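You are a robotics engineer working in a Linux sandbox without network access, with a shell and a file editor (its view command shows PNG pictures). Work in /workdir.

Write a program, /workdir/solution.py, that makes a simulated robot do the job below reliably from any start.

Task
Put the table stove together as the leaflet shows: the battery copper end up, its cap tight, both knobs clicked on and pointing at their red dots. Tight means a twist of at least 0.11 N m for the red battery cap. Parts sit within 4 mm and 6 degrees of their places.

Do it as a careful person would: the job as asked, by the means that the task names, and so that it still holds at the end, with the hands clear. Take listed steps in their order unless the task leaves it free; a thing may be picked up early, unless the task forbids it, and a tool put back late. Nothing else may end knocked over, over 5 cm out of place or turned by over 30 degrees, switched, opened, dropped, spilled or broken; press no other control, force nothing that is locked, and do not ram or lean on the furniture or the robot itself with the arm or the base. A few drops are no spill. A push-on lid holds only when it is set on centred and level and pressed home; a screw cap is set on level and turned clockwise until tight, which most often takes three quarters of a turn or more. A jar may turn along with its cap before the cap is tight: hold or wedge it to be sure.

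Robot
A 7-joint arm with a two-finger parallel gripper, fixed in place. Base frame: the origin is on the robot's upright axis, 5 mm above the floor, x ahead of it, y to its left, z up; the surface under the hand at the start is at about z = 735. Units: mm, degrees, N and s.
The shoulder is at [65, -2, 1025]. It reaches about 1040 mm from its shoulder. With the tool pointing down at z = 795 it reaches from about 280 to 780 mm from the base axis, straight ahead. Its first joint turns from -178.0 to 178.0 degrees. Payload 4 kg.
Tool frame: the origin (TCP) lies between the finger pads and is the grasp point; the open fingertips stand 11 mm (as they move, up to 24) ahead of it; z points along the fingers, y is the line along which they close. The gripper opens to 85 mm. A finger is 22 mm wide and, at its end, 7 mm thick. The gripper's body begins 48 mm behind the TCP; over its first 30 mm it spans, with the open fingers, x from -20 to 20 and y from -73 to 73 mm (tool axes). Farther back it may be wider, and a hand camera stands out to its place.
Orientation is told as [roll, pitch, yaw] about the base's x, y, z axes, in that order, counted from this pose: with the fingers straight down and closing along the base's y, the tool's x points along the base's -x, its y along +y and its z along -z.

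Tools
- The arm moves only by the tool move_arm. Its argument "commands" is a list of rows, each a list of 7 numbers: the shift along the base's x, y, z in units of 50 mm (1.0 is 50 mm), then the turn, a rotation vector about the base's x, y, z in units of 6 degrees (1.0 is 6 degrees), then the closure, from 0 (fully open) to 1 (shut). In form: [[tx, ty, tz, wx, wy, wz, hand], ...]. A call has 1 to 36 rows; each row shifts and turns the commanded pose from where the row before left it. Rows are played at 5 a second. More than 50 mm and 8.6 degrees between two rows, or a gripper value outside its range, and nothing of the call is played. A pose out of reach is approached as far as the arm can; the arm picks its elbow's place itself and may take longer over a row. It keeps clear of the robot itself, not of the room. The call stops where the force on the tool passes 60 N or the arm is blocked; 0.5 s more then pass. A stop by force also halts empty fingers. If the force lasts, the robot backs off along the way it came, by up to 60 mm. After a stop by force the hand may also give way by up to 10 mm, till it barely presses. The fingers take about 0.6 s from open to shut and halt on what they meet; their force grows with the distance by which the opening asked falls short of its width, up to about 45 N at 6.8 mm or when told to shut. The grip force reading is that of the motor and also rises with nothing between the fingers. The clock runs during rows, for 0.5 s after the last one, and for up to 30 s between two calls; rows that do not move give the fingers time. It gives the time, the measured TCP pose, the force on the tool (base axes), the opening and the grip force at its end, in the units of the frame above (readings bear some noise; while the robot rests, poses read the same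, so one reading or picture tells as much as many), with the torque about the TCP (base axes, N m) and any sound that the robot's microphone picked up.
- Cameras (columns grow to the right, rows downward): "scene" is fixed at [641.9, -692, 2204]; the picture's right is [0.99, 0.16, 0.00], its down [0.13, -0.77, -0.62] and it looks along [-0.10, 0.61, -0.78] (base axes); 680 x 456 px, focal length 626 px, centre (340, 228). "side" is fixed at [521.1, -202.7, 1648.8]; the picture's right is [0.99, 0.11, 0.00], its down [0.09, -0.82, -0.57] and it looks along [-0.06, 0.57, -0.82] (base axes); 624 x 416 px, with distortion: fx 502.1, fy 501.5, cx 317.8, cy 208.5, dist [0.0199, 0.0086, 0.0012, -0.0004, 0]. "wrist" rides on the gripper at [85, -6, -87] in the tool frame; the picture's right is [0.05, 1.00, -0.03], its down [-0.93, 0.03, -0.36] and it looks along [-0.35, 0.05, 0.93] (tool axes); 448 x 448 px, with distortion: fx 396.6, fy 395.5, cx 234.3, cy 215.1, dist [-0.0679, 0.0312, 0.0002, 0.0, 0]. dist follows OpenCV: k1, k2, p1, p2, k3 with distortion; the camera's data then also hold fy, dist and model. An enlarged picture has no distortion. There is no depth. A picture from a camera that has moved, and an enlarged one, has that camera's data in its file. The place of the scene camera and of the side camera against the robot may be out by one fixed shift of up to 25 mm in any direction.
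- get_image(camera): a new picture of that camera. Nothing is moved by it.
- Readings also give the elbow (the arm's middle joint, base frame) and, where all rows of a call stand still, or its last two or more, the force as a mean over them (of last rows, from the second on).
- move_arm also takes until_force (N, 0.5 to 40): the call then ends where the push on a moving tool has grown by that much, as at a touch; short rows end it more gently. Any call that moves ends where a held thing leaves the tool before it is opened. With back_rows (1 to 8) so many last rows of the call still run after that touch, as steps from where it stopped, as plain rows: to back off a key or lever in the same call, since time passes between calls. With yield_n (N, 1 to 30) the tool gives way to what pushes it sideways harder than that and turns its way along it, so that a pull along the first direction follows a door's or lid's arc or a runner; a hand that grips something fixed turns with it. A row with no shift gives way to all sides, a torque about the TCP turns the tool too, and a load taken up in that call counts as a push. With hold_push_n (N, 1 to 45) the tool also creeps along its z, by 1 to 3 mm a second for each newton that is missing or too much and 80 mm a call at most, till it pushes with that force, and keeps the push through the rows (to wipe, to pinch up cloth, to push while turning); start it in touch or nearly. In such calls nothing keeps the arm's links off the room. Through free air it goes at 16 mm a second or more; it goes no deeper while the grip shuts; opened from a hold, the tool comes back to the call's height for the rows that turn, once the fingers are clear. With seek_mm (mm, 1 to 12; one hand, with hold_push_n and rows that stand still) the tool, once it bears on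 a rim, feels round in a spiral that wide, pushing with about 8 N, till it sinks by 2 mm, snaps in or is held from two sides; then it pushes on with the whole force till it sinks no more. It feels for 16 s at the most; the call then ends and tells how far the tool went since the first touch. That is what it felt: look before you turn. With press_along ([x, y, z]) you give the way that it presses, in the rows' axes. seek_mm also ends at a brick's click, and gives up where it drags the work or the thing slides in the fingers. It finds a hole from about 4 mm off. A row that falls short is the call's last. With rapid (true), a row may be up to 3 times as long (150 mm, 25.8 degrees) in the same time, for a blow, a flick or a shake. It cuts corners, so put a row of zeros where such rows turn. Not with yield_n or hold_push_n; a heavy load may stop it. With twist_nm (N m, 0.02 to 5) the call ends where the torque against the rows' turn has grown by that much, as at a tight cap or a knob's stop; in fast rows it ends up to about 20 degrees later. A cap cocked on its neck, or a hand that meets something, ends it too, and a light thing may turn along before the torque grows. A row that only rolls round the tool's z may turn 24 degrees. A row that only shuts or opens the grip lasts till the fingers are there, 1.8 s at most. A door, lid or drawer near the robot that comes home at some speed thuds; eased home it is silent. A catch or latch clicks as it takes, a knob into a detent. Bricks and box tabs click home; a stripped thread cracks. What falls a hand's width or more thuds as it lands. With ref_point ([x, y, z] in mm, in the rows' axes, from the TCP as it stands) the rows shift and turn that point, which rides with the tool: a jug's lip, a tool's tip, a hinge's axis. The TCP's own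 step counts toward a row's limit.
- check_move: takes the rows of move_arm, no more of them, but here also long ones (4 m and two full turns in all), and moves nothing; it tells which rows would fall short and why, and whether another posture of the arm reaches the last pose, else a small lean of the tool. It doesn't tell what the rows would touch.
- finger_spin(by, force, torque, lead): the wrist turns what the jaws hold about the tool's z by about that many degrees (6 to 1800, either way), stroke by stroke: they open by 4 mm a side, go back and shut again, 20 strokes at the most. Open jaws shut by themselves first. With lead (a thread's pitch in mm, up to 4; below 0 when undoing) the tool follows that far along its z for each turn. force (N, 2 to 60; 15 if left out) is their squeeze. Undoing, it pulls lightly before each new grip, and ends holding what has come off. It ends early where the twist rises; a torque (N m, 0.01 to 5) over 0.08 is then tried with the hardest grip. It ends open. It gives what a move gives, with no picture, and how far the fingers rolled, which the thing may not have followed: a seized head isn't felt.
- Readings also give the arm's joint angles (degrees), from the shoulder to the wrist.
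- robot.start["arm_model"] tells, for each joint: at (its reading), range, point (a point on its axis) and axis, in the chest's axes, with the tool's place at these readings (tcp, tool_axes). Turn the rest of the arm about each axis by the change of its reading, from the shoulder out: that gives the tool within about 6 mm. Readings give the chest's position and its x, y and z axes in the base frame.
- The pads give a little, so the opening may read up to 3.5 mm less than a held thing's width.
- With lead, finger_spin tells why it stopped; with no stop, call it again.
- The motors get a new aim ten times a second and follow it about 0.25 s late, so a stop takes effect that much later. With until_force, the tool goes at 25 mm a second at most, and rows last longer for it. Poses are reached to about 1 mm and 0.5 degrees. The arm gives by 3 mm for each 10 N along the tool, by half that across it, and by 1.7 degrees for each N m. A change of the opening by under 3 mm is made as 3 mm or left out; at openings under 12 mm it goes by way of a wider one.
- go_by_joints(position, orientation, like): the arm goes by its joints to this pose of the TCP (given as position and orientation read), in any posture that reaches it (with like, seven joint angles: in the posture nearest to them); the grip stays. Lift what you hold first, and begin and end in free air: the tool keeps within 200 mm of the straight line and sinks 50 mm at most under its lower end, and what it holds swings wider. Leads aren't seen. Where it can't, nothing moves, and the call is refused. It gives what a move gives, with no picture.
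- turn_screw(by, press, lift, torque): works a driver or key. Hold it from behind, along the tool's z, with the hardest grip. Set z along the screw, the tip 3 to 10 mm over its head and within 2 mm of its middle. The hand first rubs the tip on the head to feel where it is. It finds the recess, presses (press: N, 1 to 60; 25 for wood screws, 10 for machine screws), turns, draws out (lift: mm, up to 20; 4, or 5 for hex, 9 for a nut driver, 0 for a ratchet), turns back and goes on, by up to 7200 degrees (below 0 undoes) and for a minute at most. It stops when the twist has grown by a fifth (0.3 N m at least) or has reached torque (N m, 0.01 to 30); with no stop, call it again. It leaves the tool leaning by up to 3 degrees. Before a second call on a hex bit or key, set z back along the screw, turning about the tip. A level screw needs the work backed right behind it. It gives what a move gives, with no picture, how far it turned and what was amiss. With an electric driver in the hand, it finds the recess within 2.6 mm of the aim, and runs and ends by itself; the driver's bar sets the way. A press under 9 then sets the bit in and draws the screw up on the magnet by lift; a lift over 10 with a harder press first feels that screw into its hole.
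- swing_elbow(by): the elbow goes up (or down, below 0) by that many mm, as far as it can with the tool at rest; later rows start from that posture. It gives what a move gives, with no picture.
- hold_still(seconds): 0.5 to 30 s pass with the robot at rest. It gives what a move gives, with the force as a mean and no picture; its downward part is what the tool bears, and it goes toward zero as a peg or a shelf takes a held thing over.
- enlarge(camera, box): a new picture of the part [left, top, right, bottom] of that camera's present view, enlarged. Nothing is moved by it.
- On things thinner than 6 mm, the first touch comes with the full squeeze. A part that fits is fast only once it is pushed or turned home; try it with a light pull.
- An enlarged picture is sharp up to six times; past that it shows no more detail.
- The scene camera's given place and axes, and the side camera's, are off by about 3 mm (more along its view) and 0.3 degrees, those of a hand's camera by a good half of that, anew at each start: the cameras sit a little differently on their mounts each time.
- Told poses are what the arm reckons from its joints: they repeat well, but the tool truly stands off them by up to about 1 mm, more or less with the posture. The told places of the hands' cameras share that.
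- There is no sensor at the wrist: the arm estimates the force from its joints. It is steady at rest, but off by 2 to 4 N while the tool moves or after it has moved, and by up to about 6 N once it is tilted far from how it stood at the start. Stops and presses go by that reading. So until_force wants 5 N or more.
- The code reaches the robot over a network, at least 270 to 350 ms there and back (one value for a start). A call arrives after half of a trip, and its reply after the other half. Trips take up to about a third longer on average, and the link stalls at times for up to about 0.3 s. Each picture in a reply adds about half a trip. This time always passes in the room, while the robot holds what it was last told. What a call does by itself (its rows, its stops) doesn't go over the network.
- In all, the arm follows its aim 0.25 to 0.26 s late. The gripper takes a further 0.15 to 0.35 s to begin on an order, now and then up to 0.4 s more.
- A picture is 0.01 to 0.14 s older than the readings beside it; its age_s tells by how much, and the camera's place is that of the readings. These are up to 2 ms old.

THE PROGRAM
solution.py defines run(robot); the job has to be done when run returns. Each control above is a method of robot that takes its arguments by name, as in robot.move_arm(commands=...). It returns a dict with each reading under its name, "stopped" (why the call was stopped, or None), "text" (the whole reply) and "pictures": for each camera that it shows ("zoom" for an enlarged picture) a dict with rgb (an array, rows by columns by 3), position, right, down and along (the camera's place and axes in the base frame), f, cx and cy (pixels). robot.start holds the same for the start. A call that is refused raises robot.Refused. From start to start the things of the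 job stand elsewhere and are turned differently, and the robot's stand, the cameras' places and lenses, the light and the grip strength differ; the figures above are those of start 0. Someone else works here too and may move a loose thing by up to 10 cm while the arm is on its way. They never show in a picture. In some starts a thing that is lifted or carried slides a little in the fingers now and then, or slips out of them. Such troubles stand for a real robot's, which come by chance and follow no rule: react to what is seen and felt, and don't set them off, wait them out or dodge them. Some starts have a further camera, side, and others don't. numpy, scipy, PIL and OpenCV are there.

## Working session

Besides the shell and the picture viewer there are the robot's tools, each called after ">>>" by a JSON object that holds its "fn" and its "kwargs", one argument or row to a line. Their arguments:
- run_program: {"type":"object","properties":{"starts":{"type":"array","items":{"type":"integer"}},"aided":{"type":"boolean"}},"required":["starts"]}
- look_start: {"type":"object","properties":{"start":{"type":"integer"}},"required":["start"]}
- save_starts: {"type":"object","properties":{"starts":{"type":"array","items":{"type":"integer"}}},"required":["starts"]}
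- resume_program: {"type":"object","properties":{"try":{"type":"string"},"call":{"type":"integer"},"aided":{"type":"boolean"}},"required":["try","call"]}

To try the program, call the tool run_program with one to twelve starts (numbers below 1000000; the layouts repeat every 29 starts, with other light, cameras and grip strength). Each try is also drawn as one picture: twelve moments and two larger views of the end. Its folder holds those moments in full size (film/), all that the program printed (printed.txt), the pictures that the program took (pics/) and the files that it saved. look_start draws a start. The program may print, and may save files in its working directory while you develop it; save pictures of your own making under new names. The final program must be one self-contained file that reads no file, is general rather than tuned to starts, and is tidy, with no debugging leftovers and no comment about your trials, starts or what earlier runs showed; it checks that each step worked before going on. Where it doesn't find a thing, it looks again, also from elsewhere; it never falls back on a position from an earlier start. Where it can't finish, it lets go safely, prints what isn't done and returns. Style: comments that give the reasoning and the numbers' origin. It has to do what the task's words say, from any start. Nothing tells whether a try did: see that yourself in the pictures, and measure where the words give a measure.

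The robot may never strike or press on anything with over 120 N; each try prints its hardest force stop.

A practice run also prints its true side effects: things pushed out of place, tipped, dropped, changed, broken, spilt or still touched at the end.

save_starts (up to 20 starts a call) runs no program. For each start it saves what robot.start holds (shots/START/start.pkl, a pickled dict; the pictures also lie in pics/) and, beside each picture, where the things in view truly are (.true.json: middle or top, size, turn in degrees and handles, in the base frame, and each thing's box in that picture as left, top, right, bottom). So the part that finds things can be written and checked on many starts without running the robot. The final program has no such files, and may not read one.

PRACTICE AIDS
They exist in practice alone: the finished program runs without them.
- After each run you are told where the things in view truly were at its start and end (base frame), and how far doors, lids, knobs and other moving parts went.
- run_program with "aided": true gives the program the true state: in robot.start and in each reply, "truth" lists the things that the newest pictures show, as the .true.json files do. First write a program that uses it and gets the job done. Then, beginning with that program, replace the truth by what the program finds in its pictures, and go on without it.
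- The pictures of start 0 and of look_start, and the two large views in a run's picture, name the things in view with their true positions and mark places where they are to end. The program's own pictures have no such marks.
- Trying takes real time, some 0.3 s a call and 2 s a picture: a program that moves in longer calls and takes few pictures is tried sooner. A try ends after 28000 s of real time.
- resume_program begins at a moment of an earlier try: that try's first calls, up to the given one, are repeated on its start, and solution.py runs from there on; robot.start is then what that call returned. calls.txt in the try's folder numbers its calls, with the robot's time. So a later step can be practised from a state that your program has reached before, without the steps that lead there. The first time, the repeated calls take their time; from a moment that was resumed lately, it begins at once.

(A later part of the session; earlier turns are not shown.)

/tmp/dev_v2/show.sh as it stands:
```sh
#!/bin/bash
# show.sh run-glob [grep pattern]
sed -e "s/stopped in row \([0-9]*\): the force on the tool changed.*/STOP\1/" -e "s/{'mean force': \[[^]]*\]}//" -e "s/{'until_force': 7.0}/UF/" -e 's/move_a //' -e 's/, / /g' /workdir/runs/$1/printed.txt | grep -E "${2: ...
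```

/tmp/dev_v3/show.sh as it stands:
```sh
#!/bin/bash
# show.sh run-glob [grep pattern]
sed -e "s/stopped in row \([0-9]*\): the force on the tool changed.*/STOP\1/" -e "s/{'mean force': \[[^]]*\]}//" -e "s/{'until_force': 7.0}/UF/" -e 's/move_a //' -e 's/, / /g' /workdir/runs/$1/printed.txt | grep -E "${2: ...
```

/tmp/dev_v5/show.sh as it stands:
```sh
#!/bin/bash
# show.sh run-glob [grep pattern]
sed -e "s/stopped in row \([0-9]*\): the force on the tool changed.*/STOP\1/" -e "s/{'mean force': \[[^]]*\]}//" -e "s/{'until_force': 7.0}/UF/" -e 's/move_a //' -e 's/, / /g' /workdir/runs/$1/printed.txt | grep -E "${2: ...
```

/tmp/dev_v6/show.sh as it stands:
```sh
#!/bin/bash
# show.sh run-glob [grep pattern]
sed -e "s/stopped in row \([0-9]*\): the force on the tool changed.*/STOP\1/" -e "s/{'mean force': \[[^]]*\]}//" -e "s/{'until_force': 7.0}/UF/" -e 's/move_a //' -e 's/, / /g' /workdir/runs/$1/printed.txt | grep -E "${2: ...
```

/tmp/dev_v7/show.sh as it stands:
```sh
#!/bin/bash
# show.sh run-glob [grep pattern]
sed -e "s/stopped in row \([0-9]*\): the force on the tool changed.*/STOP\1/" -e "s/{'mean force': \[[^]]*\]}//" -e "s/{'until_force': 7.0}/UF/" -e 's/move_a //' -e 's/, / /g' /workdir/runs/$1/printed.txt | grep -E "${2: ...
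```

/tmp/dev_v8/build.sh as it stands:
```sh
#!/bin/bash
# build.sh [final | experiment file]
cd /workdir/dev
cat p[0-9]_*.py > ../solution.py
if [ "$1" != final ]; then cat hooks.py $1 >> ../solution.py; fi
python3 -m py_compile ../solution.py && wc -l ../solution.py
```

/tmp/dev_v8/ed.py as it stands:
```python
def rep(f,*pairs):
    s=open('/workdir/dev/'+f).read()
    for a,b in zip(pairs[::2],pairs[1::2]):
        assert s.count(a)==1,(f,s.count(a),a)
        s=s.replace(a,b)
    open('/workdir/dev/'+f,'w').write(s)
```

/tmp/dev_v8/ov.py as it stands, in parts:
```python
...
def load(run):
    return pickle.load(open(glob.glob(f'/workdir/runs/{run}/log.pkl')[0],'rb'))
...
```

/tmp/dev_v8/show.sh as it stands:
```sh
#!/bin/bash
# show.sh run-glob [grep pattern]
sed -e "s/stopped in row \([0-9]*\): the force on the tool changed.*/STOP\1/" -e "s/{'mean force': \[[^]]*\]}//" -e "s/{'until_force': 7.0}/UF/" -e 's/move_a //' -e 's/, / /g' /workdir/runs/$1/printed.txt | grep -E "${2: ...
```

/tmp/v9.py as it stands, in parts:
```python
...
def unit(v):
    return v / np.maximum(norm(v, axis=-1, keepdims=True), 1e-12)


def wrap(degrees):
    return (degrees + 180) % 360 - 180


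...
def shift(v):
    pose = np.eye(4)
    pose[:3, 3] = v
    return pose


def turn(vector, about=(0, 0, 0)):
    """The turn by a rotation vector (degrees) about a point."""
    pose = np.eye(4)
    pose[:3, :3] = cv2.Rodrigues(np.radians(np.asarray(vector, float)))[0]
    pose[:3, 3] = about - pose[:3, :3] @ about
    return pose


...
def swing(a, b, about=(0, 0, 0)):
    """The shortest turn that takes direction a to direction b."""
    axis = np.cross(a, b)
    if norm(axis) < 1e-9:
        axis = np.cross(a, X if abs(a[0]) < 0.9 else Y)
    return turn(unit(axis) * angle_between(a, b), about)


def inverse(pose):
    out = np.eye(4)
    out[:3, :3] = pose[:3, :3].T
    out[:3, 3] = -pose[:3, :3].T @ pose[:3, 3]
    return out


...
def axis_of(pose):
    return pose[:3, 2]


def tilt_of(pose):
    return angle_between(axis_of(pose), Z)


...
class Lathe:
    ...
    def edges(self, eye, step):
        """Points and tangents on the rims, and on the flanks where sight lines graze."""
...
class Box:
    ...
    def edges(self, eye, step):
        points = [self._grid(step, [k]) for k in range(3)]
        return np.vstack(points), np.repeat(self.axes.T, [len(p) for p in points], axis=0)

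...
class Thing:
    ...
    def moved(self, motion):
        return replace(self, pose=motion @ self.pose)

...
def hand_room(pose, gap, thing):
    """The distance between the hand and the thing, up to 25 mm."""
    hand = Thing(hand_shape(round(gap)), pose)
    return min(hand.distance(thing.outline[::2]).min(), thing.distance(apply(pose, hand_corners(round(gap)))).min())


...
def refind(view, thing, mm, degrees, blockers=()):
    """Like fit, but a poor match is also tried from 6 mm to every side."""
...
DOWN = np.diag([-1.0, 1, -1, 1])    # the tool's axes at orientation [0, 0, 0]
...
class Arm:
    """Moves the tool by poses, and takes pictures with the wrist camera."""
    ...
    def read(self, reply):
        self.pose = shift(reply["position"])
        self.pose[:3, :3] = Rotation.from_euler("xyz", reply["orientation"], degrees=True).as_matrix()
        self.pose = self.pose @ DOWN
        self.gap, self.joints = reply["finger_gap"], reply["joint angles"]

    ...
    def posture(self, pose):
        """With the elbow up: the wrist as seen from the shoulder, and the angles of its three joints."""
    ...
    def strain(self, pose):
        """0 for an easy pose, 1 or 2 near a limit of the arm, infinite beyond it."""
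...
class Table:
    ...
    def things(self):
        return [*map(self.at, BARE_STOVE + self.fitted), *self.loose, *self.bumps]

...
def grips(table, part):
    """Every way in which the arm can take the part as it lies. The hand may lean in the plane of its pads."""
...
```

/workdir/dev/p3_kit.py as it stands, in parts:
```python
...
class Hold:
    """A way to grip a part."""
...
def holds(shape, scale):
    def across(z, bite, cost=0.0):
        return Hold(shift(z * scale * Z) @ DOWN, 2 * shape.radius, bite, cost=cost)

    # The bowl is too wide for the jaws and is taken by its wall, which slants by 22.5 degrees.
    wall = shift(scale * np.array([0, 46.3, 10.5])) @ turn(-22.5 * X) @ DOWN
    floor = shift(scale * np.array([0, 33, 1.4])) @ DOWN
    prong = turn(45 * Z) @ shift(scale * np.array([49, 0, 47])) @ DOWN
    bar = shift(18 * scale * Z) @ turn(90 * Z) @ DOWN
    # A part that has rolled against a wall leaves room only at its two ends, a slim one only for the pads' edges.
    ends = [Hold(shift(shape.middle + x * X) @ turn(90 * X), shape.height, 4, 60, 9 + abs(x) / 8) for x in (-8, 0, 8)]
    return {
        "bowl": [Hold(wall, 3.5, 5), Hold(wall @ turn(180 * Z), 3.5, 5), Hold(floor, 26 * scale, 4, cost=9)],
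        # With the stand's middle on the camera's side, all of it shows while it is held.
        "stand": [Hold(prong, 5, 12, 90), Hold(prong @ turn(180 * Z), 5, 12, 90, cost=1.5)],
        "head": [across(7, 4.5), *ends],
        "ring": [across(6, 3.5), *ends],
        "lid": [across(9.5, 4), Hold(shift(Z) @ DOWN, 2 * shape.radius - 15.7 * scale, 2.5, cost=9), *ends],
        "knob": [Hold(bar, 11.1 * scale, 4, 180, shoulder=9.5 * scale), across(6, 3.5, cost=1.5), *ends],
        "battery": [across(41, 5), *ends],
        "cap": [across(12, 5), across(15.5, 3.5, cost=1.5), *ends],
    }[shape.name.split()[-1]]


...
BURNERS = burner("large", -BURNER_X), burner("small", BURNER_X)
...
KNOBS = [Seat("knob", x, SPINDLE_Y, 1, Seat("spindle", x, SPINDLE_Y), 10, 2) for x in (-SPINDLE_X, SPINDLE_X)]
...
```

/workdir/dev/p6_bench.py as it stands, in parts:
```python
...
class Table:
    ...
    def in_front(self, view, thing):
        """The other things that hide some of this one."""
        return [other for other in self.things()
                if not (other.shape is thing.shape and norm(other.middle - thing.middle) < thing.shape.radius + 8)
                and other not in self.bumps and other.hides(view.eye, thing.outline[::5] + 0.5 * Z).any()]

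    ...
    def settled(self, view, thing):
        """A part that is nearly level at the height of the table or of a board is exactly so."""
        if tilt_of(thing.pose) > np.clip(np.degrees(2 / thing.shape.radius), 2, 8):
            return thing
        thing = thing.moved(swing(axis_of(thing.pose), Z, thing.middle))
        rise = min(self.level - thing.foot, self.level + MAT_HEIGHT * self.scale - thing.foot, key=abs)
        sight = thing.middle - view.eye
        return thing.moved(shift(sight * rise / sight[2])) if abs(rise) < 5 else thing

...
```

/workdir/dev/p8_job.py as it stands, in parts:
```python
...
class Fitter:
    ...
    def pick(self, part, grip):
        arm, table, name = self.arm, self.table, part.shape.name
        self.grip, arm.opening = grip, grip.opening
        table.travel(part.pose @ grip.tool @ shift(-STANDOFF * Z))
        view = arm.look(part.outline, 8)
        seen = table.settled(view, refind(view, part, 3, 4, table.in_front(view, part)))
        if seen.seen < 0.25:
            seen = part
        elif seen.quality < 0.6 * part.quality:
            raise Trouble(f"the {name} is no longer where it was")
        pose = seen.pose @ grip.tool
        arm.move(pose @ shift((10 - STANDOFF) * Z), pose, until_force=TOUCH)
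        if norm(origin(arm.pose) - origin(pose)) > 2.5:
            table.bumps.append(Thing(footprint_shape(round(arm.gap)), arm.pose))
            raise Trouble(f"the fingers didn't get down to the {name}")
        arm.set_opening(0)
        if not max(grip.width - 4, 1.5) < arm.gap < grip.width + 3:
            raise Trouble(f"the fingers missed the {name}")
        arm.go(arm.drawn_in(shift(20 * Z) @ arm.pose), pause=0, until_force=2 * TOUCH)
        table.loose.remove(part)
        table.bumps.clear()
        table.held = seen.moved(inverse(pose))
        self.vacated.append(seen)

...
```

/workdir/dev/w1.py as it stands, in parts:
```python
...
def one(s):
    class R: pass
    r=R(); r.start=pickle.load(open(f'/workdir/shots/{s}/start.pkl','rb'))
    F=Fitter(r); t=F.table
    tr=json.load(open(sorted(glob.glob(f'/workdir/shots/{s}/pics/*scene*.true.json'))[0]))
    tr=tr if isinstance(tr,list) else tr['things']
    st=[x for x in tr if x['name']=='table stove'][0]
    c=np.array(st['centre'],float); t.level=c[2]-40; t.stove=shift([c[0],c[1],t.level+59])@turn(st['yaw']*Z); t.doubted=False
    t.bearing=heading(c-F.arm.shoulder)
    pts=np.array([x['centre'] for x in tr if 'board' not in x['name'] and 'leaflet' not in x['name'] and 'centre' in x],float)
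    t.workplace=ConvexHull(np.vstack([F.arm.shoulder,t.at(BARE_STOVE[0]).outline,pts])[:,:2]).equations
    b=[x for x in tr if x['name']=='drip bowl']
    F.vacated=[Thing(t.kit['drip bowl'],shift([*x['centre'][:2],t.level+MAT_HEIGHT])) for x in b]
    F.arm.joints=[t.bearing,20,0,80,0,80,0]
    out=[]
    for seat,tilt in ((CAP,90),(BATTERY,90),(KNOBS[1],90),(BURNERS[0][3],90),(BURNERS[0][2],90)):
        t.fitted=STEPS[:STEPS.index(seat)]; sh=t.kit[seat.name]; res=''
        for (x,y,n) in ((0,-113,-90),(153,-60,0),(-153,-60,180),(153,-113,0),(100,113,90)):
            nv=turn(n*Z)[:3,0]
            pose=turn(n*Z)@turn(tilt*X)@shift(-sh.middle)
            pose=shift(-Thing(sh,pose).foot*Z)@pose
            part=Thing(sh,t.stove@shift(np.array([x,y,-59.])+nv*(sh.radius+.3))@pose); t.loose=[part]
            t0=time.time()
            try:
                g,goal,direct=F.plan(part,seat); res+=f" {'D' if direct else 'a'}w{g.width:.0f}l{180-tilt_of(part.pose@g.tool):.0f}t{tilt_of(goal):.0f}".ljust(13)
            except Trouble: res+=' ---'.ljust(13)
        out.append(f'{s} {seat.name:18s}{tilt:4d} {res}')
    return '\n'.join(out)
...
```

```bash
cd /workdir/dev && export OMP_NUM_THREADS=1 OPENBLAS_NUM_THREADS=1 && sed -n 1,200p p1_math.py | sed -n 1,75p && python3 - <<'EOF'
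from ed import rep
rep('p6_bench.py',
'''        """A part that is nearly level at the height of the table or of a board is exactly so."""
        if tilt_of(thing.pose) > np.clip(np.degrees(2 / thing.shape.radius), 2, 8):
            return thing
        thing = thing.moved(swing(axis_of(thing.pose), Z, thing.middle))
''','''        """A part that rests nearly flat on an end or on its side, on the table or a board, does exactly so."""
        lean = wrap(4 * tilt_of(thing.pose)) / 4
        if abs(lean) > np.clip(np.degrees(2 / thing.shape.radius), 2, 8):
            return thing
        thing = thing.moved(turn(lean * unit(np.cross(axis_of(thing.pose), Z)), thing.middle))
''')
rep('p8_job.py',
'''        seen = table.settled(view, refind(view, part, 3, 4, table.in_front(view, part)))
''','''        # On its side a part shows no full rim by which to judge its distance anew.
        doubt = (3, 3, 1 if 45 < tilt_of(part.pose) < 135 else 3)
        seen = table.settled(view, refind(view, part, doubt, 4, table.in_front(view, part)))
''')
rep('p3_kit.py',
'''    ends = [Hold(shift(shape.middle + x * X) @ turn(90 * X), shape.height, 4, 60, 9 + abs(x) / 8) for x in (-8, 0, 8)]
''','''    ends = [Hold(shift(shape.middle + x * X) @ turn(90 * X), shape.height, 4, 60, cost=9 + (x / 7) ** 2)
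            for x in (-11, -7, 0, 7, 11)]
''')
s=open('w1.py').read().replace("((0,-113,-90),","((90,-112,-90),(0,-112,-90),").replace(",(KNOBS[1],90),(BURNERS[0][3],90),(BURNERS[0][2],90))",")")
open('w1.py','w').write(s)
EOF
./build.sh final; cp ../solution.py /tmp/v9.py; time timeout 560 python3 w1.py /tmp/v9.py 3 0 9 18
```

```text
"""Puts the table stove together in the leaflet's order.

Each part has a model of simple solids, by whose edges and colours the wrist camera finds and measures it.
A step takes one part, lines it up with its mate in one picture, lowers it to the touch and looks whether
it sits. A step that fails is begun anew from an empty hand and a fresh look.
"""

import collections
import contextlib
import functools
import itertools
from dataclasses import dataclass, replace

import cv2
import numpy as np
from numpy.lib.stride_tricks import sliding_window_view
from scipy.spatial import ConvexHull
from scipy.spatial.transform import Rotation

# ---------------------------------------------------------------- geometry
# Millimetres and degrees throughout; a pose is a 4 x 4 matrix.

X, Y, Z = np.eye(3)
norm = np.linalg.norm


def unit(v):
    return v / np.maximum(norm(v, axis=-1, keepdims=True), 1e-12)


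def wrap(degrees):
    return (degrees + 180) % 360 - 180


def heading(v):
    return np.degrees(np.arctan2(v[1], v[0]))


def angle_between(a, b):
    return np.degrees(np.arccos(np.clip(unit(a) @ unit(b), -1, 1)))


def shift(v):
    pose = np.eye(4)
    pose[:3, 3] = v
    return pose


def turn(vector, about=(0, 0, 0)):
    """The turn by a rotation vector (degrees) about a point."""
    pose = np.eye(4)
    pose[:3, :3] = cv2.Rodrigues(np.radians(np.asarray(vector, float)))[0]
    pose[:3, 3] = about - pose[:3, :3] @ about
    return pose


def turn_vector(pose):
    return Rotation.from_matrix(pose[:3, :3]).as_rotvec(degrees=True)


def swing(a, b, about=(0, 0, 0)):
    """The shortest turn that takes direction a to direction b."""
    axis = np.cross(a, b)
    if norm(axis) < 1e-9:
        axis = np.cross(a, X if abs(a[0]) < 0.9 else Y)
    return turn(unit(axis) * angle_between(a, b), about)


def inverse(pose):
    out = np.eye(4)
    out[:3, :3] = pose[:3, :3].T
    out[:3, 3] = -pose[:3, :3].T @ pose[:3, 3]
    return out


1737 ../solution.py
3 battery cap         90  ---          aw21l0t90    aw21l0t90    aw21l6t90    aw21l6t90    aw21l6t90   
3 battery             90  ---          aw48l0t90    aw48l6t90    aw48l6t90    aw13l15t90   aw48l6t90   
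0 battery cap         90  aw21l30t90   aw21l30t90   aw21l6t90    aw21l6t90    aw21l6t90    aw21l6t90   
0 battery             90  aw48l30t90   aw48l30t90   aw48l6t90    aw48l6t90    aw13l36t3    aw48l6t90   
9 battery cap         90  aw21l6t90    aw21l30t90   aw21l6t90    aw21l6t90    aw21l6t90    aw21l6t90   
9 battery             90  aw48l6t90    aw48l30t90   aw48l6t90    aw48l6t90    Dw13l48t0    aw48l6t90   
18 battery cap         90  aw21l6t90    aw21l24t90   aw21l6t90    aw21l6t90    aw21l6t90    aw21l0t90   
18 battery             90  aw48l6t90    aw48l30t90   aw48l6t90    aw48l6t90    Dw13l54t0    aw48l6t90   
real	1m3.062s
user	1m59.800s
sys	0m0.218s
```

```bash
cd /workdir/dev && export OMP_NUM_THREADS=1 OPENBLAS_NUM_THREADS=1 && python3 - <<'EOF'
s=open('w1.py').read()
s=s.replace("            t0=time.time()\n","""            seen=set()
            for g in grips(t,part):
                if abs(g.tool[2,1])<.9: continue
                p=part.pose@g.tool; loc=inverse(t.stove)@p
                key=(round(loc[1,0]),round(np.degrees(np.arcsin(loc[1,2]))),round(loc[1,3]))
                if key in seen: continue
                seen.add(key); r=min((hand_room(p,g.opening,o),o.shape.name) for o in t.things() if o is not part)
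                if r[0]>-3: out.append(f'{key} strain {F.arm.strain(p):.1f} room {r[0]:.1f} {r[1]} {np.round(F.arm.posture(p)[1:])}')
            return '\\n'.join(sorted(out))
""")
open('w2.py','w').write(s)
EOF
python3 w2.py /tmp/v9.py 3
```

```text
(no output)
```

```bash
cd /workdir/dev && export OMP_NUM_THREADS=1 OPENBLAS_NUM_THREADS=1 && sed -i 's/if r\[0\]>-3/if r[0]>-9/' w2.py && python3 w2.py /tmp/v9.py 3 | head -30; python3 - <<'EOF'
import sys,pickle; sys.path.insert(0,'/tmp')
from v9 import *
class R: pass
r=R(); r.start=pickle.load(open('/workdir/shots/3/start.pkl','rb')); a=Arm(r)
for lean in (-12,-6,0,6,12):
  for yaw in (34,214):
    p=shift([331,186,760])@turn(lean*np.array([np.cos(np.radians(-56)),np.sin(np.radians(-56)),0]))@turn(yaw*Z)@DOWN
    print(lean,yaw,np.round(a.posture(p).wrist),np.round(a.posture(p)[1:]),a.strain(p))
EOF
```

```text
(-1, 18, -122) strain 3.3 room -8.6 body [-179.   18.   -0.]
-12 34 [324. 222.  38.] [  0.  36. 180.] inf
-12 214 [324. 222.  38.] [ 0. 36. -0.] 0.0
-6 34 [298. 204.  43.] [  0.  26. 180.] inf
-6 214 [298. 204.  43.] [ 0. 26. -0.] 0.0012982614354747314
0 34 [271. 186.  45.] [  0.  17. 180.] inf
0 214 [271. 186.  45.] [ 0. 17. -0.] 0.4872928237307543
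6 34 [244. 168.  43.] [ -1.   6. 179.] inf
6 214 [244. 168.  43.] [-1.  6. -1.] inf
12 34 [218. 150.  38.] [-179.    6.    1.] inf
12 214 [218. 150.  38.] [-179.    6. -179.] inf
```

```bash
cd /workdir/dev && export OMP_NUM_THREADS=1 OPENBLAS_NUM_THREADS=1 && sed -i 's/if r\[0\]>-9/if abs(key[1])<8/' w2.py && python3 w2.py /tmp/v9.py 3 | head -30
```

```text
(no output)
```

```bash
cd /workdir/dev && export OMP_NUM_THREADS=1 OPENBLAS_NUM_THREADS=1 && python3 - <<'EOF'
from ed import rep
rep('p3_kit.py',
'''    ends = [Hold(shift(shape.middle + x * X) @ turn(90 * X), shape.height, 4, 60, cost=9 + (x / 7) ** 2)
            for x in (-11, -7, 0, 7, 11)]
''','''    ends = [Hold(shift(shape.middle + x * X) @ turn(side * X), shape.height, 4, 90, cost=9 + (x / 7) ** 2)
            for x in (-11, -7, 0, 7, 11) for side in (-90, 90)]
''')
EOF
./build.sh final; cp ../solution.py /tmp/v9.py; time timeout 560 python3 w1.py /tmp/v9.py 3 0 9 18; ./build.sh e12.py
```

```text
1737 ../solution.py
3 battery cap         90  aw21l0t90    aw21l0t90    aw21l0t90    aw21l6t90    aw21l6t90    aw21l6t90   
3 battery             90  aw48l0t90    aw48l0t90    aw48l6t90    aw48l6t90    aw13l15t90   aw48l6t90   
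0 battery cap         90  aw21l6t90    aw21l0t90    aw21l6t90    aw21l6t90    aw21l6t90    aw21l6t90   
0 battery             90  aw48l6t90    aw48l6t90    aw48l6t90    aw48l6t90    aw13l36t3    aw48l6t90   
9 battery cap         90  aw21l6t90    aw21l6t90    aw21l6t90    aw21l6t90    aw21l6t90    aw21l6t90   
9 battery             90  aw48l6t90    aw48l6t90    aw48l6t90    aw48l6t90    Dw13l48t0    aw48l6t90   
18 battery cap         90  aw21l6t90    aw21l6t90    aw21l6t90    aw21l6t90    aw21l6t90    aw21l0t90   
18 battery             90  aw48l6t90    aw48l6t90    aw48l6t90    aw48l6t90    Dw13l54t0    aw48l6t90   
1867 ../solution.py
real	1m10.566s
user	2m17.365s
sys	0m0.125s
```

>>> {"fn": "run_program", "kwargs": {
  "starts": [3,9,22],
  "aided": true
}}

```text
start 3: the program ran to its end; ended at 1326 s after 780 calls; force stops 0; side effects: none; picture: runs/047_start3/film.png
truly, at the start (base frame, mm): table stove middle [379.0, 328.0, 772.0], turned -56.0 degrees; drip bowl middle [83.0, 666.0, 750.0], turned -20.0 degrees; large burner head middle [143.0, 553.0, 751.0], turned -112.0 degrees; large flame ring middle [324.0, 635.0, 748.0], turned 150.0 degrees; large burner lid middle [241.0, 566.0, 749.0], turned 34.0 degrees; iron pot stand middle [211.0, 670.0, 770.0], turned 24.0 degrees; drip bowl middle [594.0, -3.0, 750.0], turned 167.0 degrees; small burner head middle [746.0, 239.0, 741.0], turned -73.0 degrees; small flame ring middle [535.0, 96.0, 748.0], turned -176.0 degrees; small burner lid middle [573.0, 165.0, 749.0], turned 31.0 degrees; iron pot stand middle [729.0, 116.0, 770.0], turned -125.0 degrees; battery middle [462.0, 6.0, 766.0], turned -77.0 degrees; stove knob middle [81.0, 449.0, 755.0], turned 177.0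 degrees; stove knob middle [433.0, 91.0, 755.0], turned -9.0 degrees; red battery cap middle [518.0, -56.0, 753.0], turned -138.0 degrees; green draining board middle [180.0, 605.0, 737.0], turned -61.0 degrees
truly, at the end (base frame, mm): table stove middle [379.0, 327.0, 772.0], turned -56.0 degrees; drip bowl middle [362.0, 405.0, 798.0], turned -45.0 degrees; large burner head middle [143.0, 553.0, 751.0], turned -112.0 degrees; large flame ring middle [324.0, 635.0, 748.0], turned 150.0 degrees; large burner lid middle [241.0, 566.0, 749.0], turned 34.0 degrees; iron pot stand middle [211.0, 670.0, 770.0], turned 24.0 degrees; drip bowl middle [444.0, 283.0, 798.0], turned -159.0 degrees; small burner head middle [746.0, 239.0, 741.0], turned -73.0 degrees; small flame ring middle [535.0, 96.0, 748.0], turned -176.0 degrees; small burner lid middle [573.0, 165.0, 749.0], turned 31.0 degrees; iron pot stand middle [729.0, 116.0, 770.0], turned -125.0 degrees; battery middle [385.0, 187.0, 786.0], turned -40.0 degrees; stove knob middle [81.0, 449.0, 755.0], turned 177.0 degrees; stove knob middle [433.0, 91.0, 755.0], turned -9.0 degrees; red battery cap middle [385.0, 188.0, 803.0], turned -72.0 degrees; grey draining board middle [605.0, 91.0, 737.0], turned -50.0 degrees
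                                                                                                                                                                                                                                                                                                                                                                                                                                                                                                                                                                                                                                                                                                                                                                                                                                                                                                                                                                                                                                                                                                                                                                                                                                                                                                                                                                                                                                                                                                                                                                                                                                                                                                                                                                                                                                                                                                                                                                                                                                                                                                                                                                                                                                                                                                                                                                                                                                                                                                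                                                           
 END calls 780 t 1326.0 cpu 250 mem 622

start 9: the program ran to its end; ended at 1057 s after 585 calls; force stops 0; side effects: none; picture: runs/047_start9/film.png
truly, at the start (base frame, mm): table stove middle [404.0, 426.0, 790.0], turned -39.0 degrees; drip bowl middle [35.0, 667.0, 767.0], turned 95.0 degrees; large burner head middle [390.0, 705.0, 758.0], turned 63.0 degrees; large flame ring middle [151.0, 533.0, 766.0], turned -46.0 degrees; large burner lid middle [269.0, 585.0, 767.0], turned 109.0 degrees; iron pot stand middle [293.0, 795.0, 784.0], turned 21.0 degrees; drip bowl middle [708.0, 111.0, 767.0], turned -66.0 degrees; small burner head middle [663.0, 492.0, 758.0], turned 89.0 degrees; small flame ring middle [656.0, 299.0, 766.0], turned -48.0 degrees; small burner lid middle [696.0, 241.0, 767.0], turned 19.0 degrees; iron pot stand middle [793.0, 358.0, 788.0], turned 63.0 degrees; battery middle [523.0, 142.0, 773.0], turned -133.0 degrees; stove knob middle [147.0, 455.0, 772.0], turned -83.0 degrees; stove knob middle [507.0, 229.0, 772.0], turned 104.0 degrees; red battery cap middle [602.0, 78.0, 760.0], turned -133.0 degrees
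truly, at the end (base frame, mm): table stove middle [404.0, 426.0, 790.0], turned -39.0 degrees; drip bowl middle [363.0, 497.0, 817.0], turned 58.0 degrees; large burner head middle [390.0, 705.0, 758.0], turned 63.0 degrees; large flame ring middle [151.0, 533.0, 766.0], turned -46.0 degrees; large burner lid middle [269.0, 585.0, 767.0], turned 109.0 degrees; iron pot stand middle [293.0, 795.0, 784.0], turned 21.0 degrees; drip bowl middle [482.0, 401.0, 817.0], turned -46.0 degrees; small burner head middle [663.0, 492.0, 758.0], turned 89.0 degrees; small flame ring middle [657.0, 300.0, 766.0], turned -48.0 degrees; small burner lid middle [697.0, 242.0, 767.0], turned 18.0 degrees; iron pot stand middle [795.0, 358.0, 787.0], turned 62.0 degrees; battery middle [450.0, 289.0, 805.0], turned -147.0 degrees; stove knob middle [147.0, 455.0, 772.0], turned -83.0 degrees; stove knob middle [518.0, 235.0, 772.0], turned 86.0 degrees; red battery cap middle [451.0, 289.0, 823.0], turned -141.0 degrees; grey draining board middle [670.0, 250.0, 754.0], turned -41.0 degrees
                                                                                                                                                                                                                                                                                                                                                                                                                                                                                                                                                                                                                                                                                                                                                                                                                                                                                                                                                                                                                                                                                                                                                                                                                                                                                                                                                          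                                                                                                                                                                                                                                                                                                                                                                                                                                                                                                                                                                                                                                                                                                                                                                                                                                                                                                                                                                                                                                                                                                                                                                                                 
 END calls 585 t 1057.3 cpu 253 mem 580

start 22: the program ran to its end; ended at 1074 s after 594 calls; force stops 0; side effects: none; picture: runs/047_start22/film.png
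truly, at the start (base frame, mm): table stove middle [413.0, 511.0, 784.0], turned -127.0 degrees; drip bowl middle [36.0, 560.0, 762.0], turned -75.0 degrees; large burner head middle [180.0, 551.0, 764.0], turned -152.0 degrees; large flame ring middle [260.0, 603.0, 760.0], turned -150.0 degrees; large burner lid middle [188.0, 688.0, 761.0], turned -7.0 degrees; iron pot stand middle [274.0, 830.0, 777.0], turned 36.0 degrees; drip bowl middle [692.0, 147.0, 762.0], turned 25.0 degrees; small burner head middle [714.0, 350.0, 764.0], turned -163.0 degrees; small flame ring middle [529.0, 204.0, 760.0], turned -138.0 degrees; small burner lid middle [576.0, 287.0, 761.0], turned -97.0 degrees; iron pot stand middle [812.0, 347.0, 782.0], turned -86.0 degrees; battery middle [597.0, 250.0, 778.0], turned -117.0 degrees; stove knob middle [135.0, 492.0, 767.0], turned 175.0 degrees; stove knob middle [454.0, 208.0, 763.0], turned 45.0 degrees; red battery cap middle [609.0, 137.0, 765.0], turned -50.0 degrees; grey draining board middle [665.0, 249.0, 750.0], turned -35.0 degrees
truly, at the end (base frame, mm): table stove middle [413.0, 510.0, 784.0], turned -127.0 degrees; drip bowl middle [478.0, 552.0, 809.0], turned -80.0 degrees; large burner head middle [180.0, 551.0, 764.0], turned -152.0 degrees; large flame ring middle [260.0, 603.0, 760.0], turned -150.0 degrees; large burner lid middle [188.0, 688.0, 761.0], turned -7.0 degrees; iron pot stand middle [274.0, 830.0, 777.0], turned 36.0 degrees; drip bowl middle [392.0, 437.0, 809.0], turned 78.0 degrees; small burner head middle [714.0, 350.0, 764.0], turned -163.0 degrees; small flame ring middle [529.0, 204.0, 760.0], turned -138.0 degrees; small burner lid middle [576.0, 287.0, 761.0], turned -97.0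 degrees; iron pot stand middle [812.0, 347.0, 782.0], turned -86.0 degrees; battery middle [268.0, 509.0, 751.0], turned 144.0 degrees; stove knob middle [135.0, 492.0, 767.0], turned 175.0 degrees; stove knob middle [454.0, 208.0, 763.0], turned 45.0 degrees; red battery cap middle [286.0, 461.0, 814.0], turned 113.0 degrees; green draining board middle [164.0, 646.0, 750.0], turned -39.0 degrees
                                                                                                                                                                                                                                                                                                                                                                                                                                                                                                                                                                                                                                                                                                                                                                                                                                                                                                                                                                                                                                                                                                                                                                                                                                                                                                                                                                                                                                                                                                                                                                                                                                                                                                                                                                                                                                                                                                                                                                                                                                                                              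                                                                                                                                                                                                                                                                                                                                                                                                                                                                             
 END calls 594 t 1073.6 cpu 699 mem 572
```

```bash
cd /workdir/dev; for d in ../runs/047_*; do echo == $d; ./show.sh $(basename $d) '^[A-Za-z]|> do b|  plan| pick batt' 140 | tail -n +3 | sed -e 's/ at\[.*err/ err/' -e 's/ array.*//'; done
```

```text
== ../runs/047_start22
UPSET battery 90 cost 6.4
  v24 pick battery q0.83 s1.00 c1.0 err[ 0.4  0.4 -0.8] truetilt 0
TOWALL battery cost 14.0 [280.  529.8 751.6]
  v27 pick battery q0.88 s1.00 c1.0 err[-0.3 -0.1  0.8] truetilt 90
> do battery #123
battery: the battery wasn't found
battery: the battery wasn't found
  plan 3.0s ('cost 14.70' 'width 46.7' 'lean pick 43 drop 0'
  v72 pick battery q0.74 s1.00 c1.0 err[-0.3  0.3  0.5] truetilt 90
battery: the fingers missed the battery
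battery: the hand can't get at the battery
battery: the hand can't get at the battery
battery: the hand can't get at the battery
  plan 2.7s ('cost 12.19' 'width 46.7' 'lean pick 6 drop 0'
  v89 pick battery q0.52 s1.00 c0.9 err[-21.6 -21.8  10. ] truetilt 90
  v89 pick battery q0.54 s1.00 c0.7 err[-21.1 -22.4   8.9] truetilt 90
  v89 pick battery q0.57 s1.00 c0.9 err[-21.6 -21.8  10. ] truetilt 90
  v89 pick battery q0.53 s1.00 c0.9 err[-21.7 -21.7  10.2] truetilt 90
  v89 pick battery q0.54 s1.00 c0.7 err[-21.5 -22.9   9. ] truetilt 90
  v89 pick battery q0.35 s1.00 c0.9 err[-26.1 -27.6  10.2] truetilt 90
  v89 pick battery q0.50 s1.00 c1.0 err[-22.  -22.7   9.8] truetilt 90
battery: the fingers missed the battery
battery: the hand can't get at the battery
  plan 3.1s ('cost 12.40' 'width 46.7' 'lean pick 7 drop 0'
  v101 pick battery q0.82 s1.00 c1.0 err[ 0.8 -1.1 -1.4] truetilt 90
battery: the fingers missed the battery
battery: the hand can't get at the battery
FAILED battery
UPSET battery cap 90 cost 4.9
  v107 pick battery cap q0.75 s1.00 c1.0 err[-0.2  0.  -0.4] truetilt 0
TOWALL battery cap cost 10.0 [251.3 426.1 759.3]
  v110 pick battery cap q0.82 s1.00 c1.0 err[-0.3  0.5  1.2] truetilt 90
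> do battery cap #466
  plan 2.7s ('cost 2.17' 'width 28.4' 'lean pick 39 drop 32'
  v117 pick battery cap q0.71 s1.00 c1.0 err[-0.2 -0.3  1.1] truetilt 90
  plan 1.6s ('cost 0.22' 'width 28.4' 'lean pick 0 drop 0'
  v120 pick battery cap q0.02 s1.00 c0.0 err[-74.7 -10.4  -2.2] truetilt 0
  v120 pick battery cap q0.02 s1.00 c0.0 err[-64.7 -11.    0.5] truetilt 0
  v120 pick battery cap q0.03 s1.00 c0.0 err[-68.   -5.9  -1.5] truetilt 0
  v120 pick battery cap q0.02 s1.00 c0.0 err[-74.2  -4.4  -0.4] truetilt 0
  v120 pick battery cap q0.06 s1.00 c0.0 err[-78.4 -11.5  -1.8] truetilt 0
  v120 pick battery cap q0.06 s1.00 c0.0 err[-74.3 -15.2  -1.2] truetilt 0
  v120 pick battery cap q0.05 s1.00 c0.0 err[-72.  -17.1  -0.7] truetilt 0
battery cap: the battery cap is no longer where it was
  plan 1.7s ('cost 0.07' 'width 28.4' 'lean pick 0 drop 0'
  v124 pick battery cap q0.73 s1.00 c1.0 err[-0.5  0.1  0.1] truetilt 0
The battery cap is tight at 0.26 N m.
ALL DONE
== ../runs/047_start3
UPSET battery 90 cost 6.5
  v24 pick battery q0.85 s1.00 c1.0 err[-0.6 -0.8  0.2] truetilt 0
TOWALL battery cost 12.8 [343.  165.  739.1]
  v27 pick battery q0.93 s1.00 c1.0 err[-0.1  0.6  0.4] truetilt 90
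> do battery #124
battery: the battery wasn't found
battery: the battery wasn't found
battery: the battery wasn't found
  plan 1.5s ('cost 12.97' 'width 48.0' 'lean pick 16 drop 0'
  v103 pick battery q0.84 s1.00 c1.0 err[-1.2  0.6  0.5] truetilt 90
battery: the arm can't reach its goal
  plan 1.8s ('cost 3.02' 'width 13.3' 'lean pick 42 drop 45'
  v106 pick battery q0.81 s1.00 c0.9 err[-0.   0.1 -2.7] truetilt 90
  plan 3.7s ('cost 0.50' 'width 13.3' 'lean pick 0 drop 0'
  v109 pick battery q0.89 s1.00 c1.0 err[-0.2  1.1  0.4] truetilt 0
UPSET battery cap 90 cost 4.8
  v115 pick battery cap q0.79 s1.00 c1.0 err[ 1.   0.8 -0.2] truetilt 0
TOWALL battery cap cost 10.2 [221.7 329.3 747.1]
  v118 pick battery cap q0.90 s1.00 c1.0 err[0.1 0.6 0.9] truetilt 90
> do battery cap #476
battery cap: the battery cap wasn't found
battery cap: the battery cap wasn't found
  plan 3.7s ('cost 9.63' 'width 20.9' 'lean pick 4 drop 0'
  v142 pick battery cap q0.92 s0.53 c1.0 err[0.5 1.  1.2] truetilt 90
  plan 3.6s ('cost 1.80' 'width 29.2' 'lean pick 42 drop 26'
  v152 pick battery cap q0.82 s1.00 c1.0 err[2.  1.4 0.4] truetilt 90
  plan 1.8s ('cost 0.28' 'width 29.2' 'lean pick 12 drop 12'
  v155 pick battery cap q0.77 s1.00 c1.0 err[1.8 0.4 0.5] truetilt 0
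The battery cap is tight at 0.14 N m.
ALL DONE
== ../runs/047_start9
UPSET battery 90 cost 6.7
  v24 pick battery q0.81 s1.00 c1.0 err[-0.4 -1.7  0.7] truetilt 0
TOWALL battery cost 11.3 [502.8 283.4 755.7]
  v27 pick battery q0.85 s1.00 c1.0 err[ 1.1  1.1 -0.5] truetilt 89
> do battery #123
battery: the battery wasn't found
  plan 2.6s ('cost 10.84' 'width 49.7' 'lean pick 8 drop 0'
  v46 pick battery q0.84 s0.54 c1.0 err[ 0.1 -0.3  0.7] truetilt 90
battery: the fingers missed the battery
  plan 3.1s ('cost 9.83' 'width 49.7' 'lean pick 8 drop 0'
  v49 pick battery q0.88 s1.00 c1.0 err[-1.1  1.4 -1.2] truetilt 90
  plan 1.6s ('cost 2.92' 'width 13.8' 'lean pick 26 drop 63'
  v59 pick battery q0.89 s1.00 c1.0 err[ 1.8  0.2 -0.7] truetilt 90
  plan 2.9s ('cost 0.00' 'width 13.8' 'lean pick 0 drop 0'
  v62 pick battery q0.91 s1.00 c1.0 err[ 1.1  0.1 -0.1] truetilt 0
UPSET battery cap 90 cost 5.5
  v68 pick battery cap q0.67 s1.00 c1.0 err[0.7 0.2 0.2] truetilt 0
TOWALL battery cap cost 10.5 [383.6 270.7 763.9]
  v71 pick battery cap q0.85 s1.00 c1.0 err[-0.  -1.2  0.8] truetilt 88
> do battery cap #328
battery cap: the battery cap wasn't found
  plan 3.4s ('cost 10.72' 'width 21.6' 'lean pick 9 drop 0'
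  v86 pick battery cap q0.89 s0.56 c1.0 err[0.5 0.5 0.4] truetilt 90
  plan 2.9s ('cost 1.62' 'width 30.2' 'lean pick 10 drop 51'
  v89 pick battery cap q0.79 s1.00 c1.0 err[ 0.6  0.4 -0.1] truetilt 90
  plan 1.5s ('cost 0.00' 'width 30.2' 'lean pick 0 drop 0'
  v99 pick battery cap q0.89 s1.00 c1.0 err[ 0.4 -0.2  0.7] truetilt 0
The battery cap is tight at 0.35 N m.
ALL DONE
```

```bash
cd /workdir/dev; for r in 047_start3 046_start3; do ./show.sh $r . 150 | grep -B16 "is tight" | sed -e 's/ d\[.*err/ err/' -e 's/ j\[.*\] / /'; done; for r in 047_start22 047_start9; do ./show.sh $r . 150 | grep -B1 "fingers missed"; done
```

```text
   #765 1307.5 n1  p[384.5 188.4 824.7] o[-0.1 0.0 150.5] F[0.2 0.7 1.4] T[0.03 0.01 -0.07] g29.2/41.4  
   #766 1308.8 n13 {'twist_nm': 0.4} p[384.5 188.5 824.7] o[-0.1 0.0 147.7] F[0.7 1.1 2.2] T[-0.13 0.1 -0.17] g29.2/40.8 stopped in row
   #767 1310.2 n1  p[384.5 188.5 824.7] o[-0.2 0.0 147.8] F[1.0 1.9 1.4] T[-0.25 0.13 -0.1] g41.3/0.1  
   #768 1311.5 n2  p[384.5 188.6 824.8] o[-0.2 0.0 150.1] F[0.9 1.3 0.3] T[-0.14 0.03 -0.09] g41.3/0.1  
  v175 screw_tight battery cap q0.77 s1.00 c0.9 at[384.8 188.4 804.2] tilt 0.0 err[-0.2  0.4  1.2] truetilt 0
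   #770 1313.5 n1  p[384.4 188.5 824.9] o[-0.1 0.0 150.1] F[0.7 0.8 0.8] T[-0.14 0.11 -0.14] g29.2/40.7  
   #771 1314.7 n12 {'twist_nm': 0.4} p[384.9 188.3 824.8] o[0.0 0.0 148.4] F[3.0 1.4 0.3] T[-0.36 0.26 0.04] g29.2/41.0 stopped in row 
   #772 1316.1 n1  p[384.5 188.5 824.7] o[0.0 0.0 148.5] F[1.2 1.0 0.3] T[-0.13 0.19 -0.02] g41.3/0.1  
   #773 1317.4 n2  p[384.6 188.6 824.9] o[0.0 0.0 149.9] F[1.2 1.1 0.5] T[-0.18 0.13 0.02] g41.3/0.0  
  v176 screw_tight battery cap q0.80 s1.00 c0.9 at[384.9 188.2 804.3] tilt 0.0 err[-0.1  0.2  1.3] truetilt 0
   #775 1319.4 n1  p[384.5 188.5 825.0] o[0.0 0.0 149.9] F[1.1 0.8 0.6] T[-0.17 0.12 -0.08] g29.2/40.3  
   #776 1321.0 n4  p[384.9 188.5 824.7] o[-0.1 0.0 127.9] F[0.1 0.0 1.3] T[-0.15 -0.09 0.07] g28.9/40.6  
   #777 1322.0 n1  p[384.9 188.4 824.7] o[-0.2 0.0 127.8] F[0.0 0.1 0.9] T[-0.03 -0.2 -0.05] g28.9/41.4  
   #778 1323.3 n1  p[385.0 188.5 824.7] o[-0.2 0.0 127.3] F[0.6 0.6 0.5] T[-0.21 -0.12 -0.13] g41.7/0.0  
   #779 1324.5 n1  p[384.9 188.4 824.7] o[-0.2 0.0 127.3] F[0.5 0.6 0.5] T[-0.21 -0.13 -0.14] g45.6/0.0  
   #780 1326.0 n3  p[384.6 187.9 869.2] o[-0.2 0.0 127.3] F[1.3 0.7 0.3] T[-0.14 0.08 -0.09] g45.6/0.1  
The battery cap is tight at 0.14 N m.
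   #817 1331.5 n1  p[385.3 188.4 825.0] o[0.1 0.1 165.1] F[0.1 0.7 0.1] T[-0.09 -0.14 -0.16] g28.9/40.4  
   #818 1332.9 n12 {'twist_nm': 0.4} p[385.3 188.4 824.8] o[0.1 0.1 159.9] F[0.4 0.8 0.9] T[-0.09 -0.01 -0.15] g29.2/40.8 stopped in ro
   #819 1334.4 n1  p[385.3 188.4 824.8] o[0.1 0.1 159.9] F[0.4 0.7 0.9] T[-0.07 0.0 -0.1] g41.3/0.0  
   #820 1335.9 n3  p[385.2 188.7 824.9] o[0.1 0.1 165.3] F[1.0 0.1 1.1] T[0.11 0.02 -0.04] g41.3/0.1  
  v216 screw_tight battery cap q0.79 s1.00 c0.8 at[385.1 188.5 804.2] tilt 0.0 err[0.1 0.5 1.2] truetilt 0
   #822 1337.9 n1  p[385.1 188.4 825.0] o[0.1 0.1 165.3] F[0.8 -0.3 1.3] T[-0.04 0.0 -0.1] g29.2/41.1  
   #823 1339.3 n12 {'twist_nm': 0.4} p[385.6 188.2 824.7] o[-0.2 0.0 155.1] F[1.0 0.3 1.7] T[-0.05 -0.06 -0.21] g29.2/40.9 stopped in r
   #824 1340.8 n1  p[385.5 188.2 824.7] o[-0.2 0.0 155.6] F[0.9 0.6 1.6] T[0.03 -0.06 -0.05] g41.3/0.0  
   #825 1342.2 n3  p[384.6 188.1 825.1] o[-0.2 0.1 165.6] F[1.0 1.6 0.3] T[-0.24 0.1 0.05] g41.3/0.1  
  v217 screw_tight battery cap q0.79 s1.00 c0.9 at[385.2 188.4 804.4] tilt 0.0 err[0.2 0.4 1.4] truetilt 0
   #827 1344.3 n1  p[384.7 188.1 825.3] o[-0.1 0.1 165.5] F[0.8 1.2 0.7] T[-0.25 0.09 -0.06] g29.2/41.2  
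   #828 1346.2 n5  p[385.5 188.4 824.8] o[0.1 -0.1 142.6] F[1.5 -2.6 0.1] T[0.09 -0.01 0.19] g28.9/40.9  
   #829 1347.2 n1  p[385.6 188.3 824.8] o[0.0 -0.2 142.5] F[1.3 -2.7 0.4] T[0.11 -0.02 0.12] g28.9/40.8  
   #830 1348.6 n1  p[385.5 189.3 824.8] o[0.0 -0.2 142.5] F[1.1 -0.2 -0.3] T[0.12 0.08 0.0] g41.0/0.1  
   #831 1350.1 n1  p[385.5 189.2 824.8] o[0.0 -0.2 142.5] F[1.0 -0.2 -0.2] T[0.11 0.07 -0.01] g44.9/0.0  
   #832 1351.5 n3  p[385.8 188.9 869.5] o[-0.1 -0.2 142.5] F[0.5 0.8 -0.3] T[-0.05 -0.02 -0.02] g44.9/0.0  
The battery cap is tight at 0.15 N m.
   #291 493.2 n1  p[251.7 521.5 778.0] o[-0.1 -43.1 -35.3] F[-0.6 1.5 0.6] T[-0.09 0.22 -0.06] g0.0/33.4 j[-1 84 43]  
battery: the fingers missed the battery
--
   #370 627.1 n1  p[237.7 493.0 786.1] o[0.0 -6.2 -34.0] F[-1.9 0.6 0.1] T[-0.11 -0.16 0.06] g0.0/31.9 j[-9 49 60]  
battery: the fingers missed the battery
--
   #430 735.9 n1  p[261.0 514.9 780.1] o[-0.1 -7.2 -36.3] F[0.1 3.4 2.5] T[-0.29 0.01 0.12] g0.0/32.1 j[-27  58  48]  
battery: the fingers missed the battery
   #205 358.7 n1  p[500.7 255.0 784.9] o[0.2 8.1 -42.8] F[-1.9 1.3 14.5] T[-0.19 0.07 0.0] g0.0/27.5 j[-12  47 110]  
battery: the fingers missed the battery
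```

```bash
cd /workdir/dev && export OMP_NUM_THREADS=1 OPENBLAS_NUM_THREADS=1 && python3 - <<'EOF'
from ed import rep
rep('p3_kit.py',
'''    # A part that has rolled against a wall leaves room only at its two ends, a slim one only for the pads' edges.
    ends = [Hold(shift(shape.middle + x * X) @ turn(side * X), shape.height, 4, 90, cost=9 + (x / 7) ** 2)
            for x in (-11, -7, 0, 7, 11) for side in (-90, 90)]
''','''    # A part that has rolled against a wall leaves room only at its two ends. Set 8 mm off the middle,
    # the pads clear the wall beside the slim battery and still cover its terminal.
    ends = [Hold(shift(shape.middle + x * X) @ turn(side * X), shape.height, 4, 90, cost=9 + abs(x) / 8)
            for x in (-8, 0, 8) for side in (-90, 90)]
''')
EOF
./build.sh final; cp ../solution.py /tmp/v9.py; awk 'length>120' ../solution.py; timeout 560 python3 w1.py /tmp/v9.py 3 22; diff /tmp/v8.py /tmp/v9.py | grep -c '^[<>]'; rm -rf /tmp/dev_v9; cp -r /workdir/dev /tmp/dev_v9; md5sum ../solution.py; python3 -m pyflakes ../solution.py 2>&1 | head
```

```text
1738 ../solution.py
3 battery cap         90  aw21l0t90    aw21l0t90    aw21l0t90    aw21l6t90    aw21l6t90    aw21l6t90   
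3 battery             90  ---          ---          aw48l6t90    aw48l6t90    aw13l15t90   aw48l6t90   
22 battery cap         90  aw21l6t90    aw21l6t90    aw21l0t90    ---          aw21l0t90    aw21l6t90   
22 battery             90  aw48l6t90    aw48l6t90    aw48l6t90    ---          Dw13l48t0    aw48l6t90   
58
b47c0de7fab6f321ec79ca82f7d93317  ../solution.py
python3.13: No module named pyflakes
```

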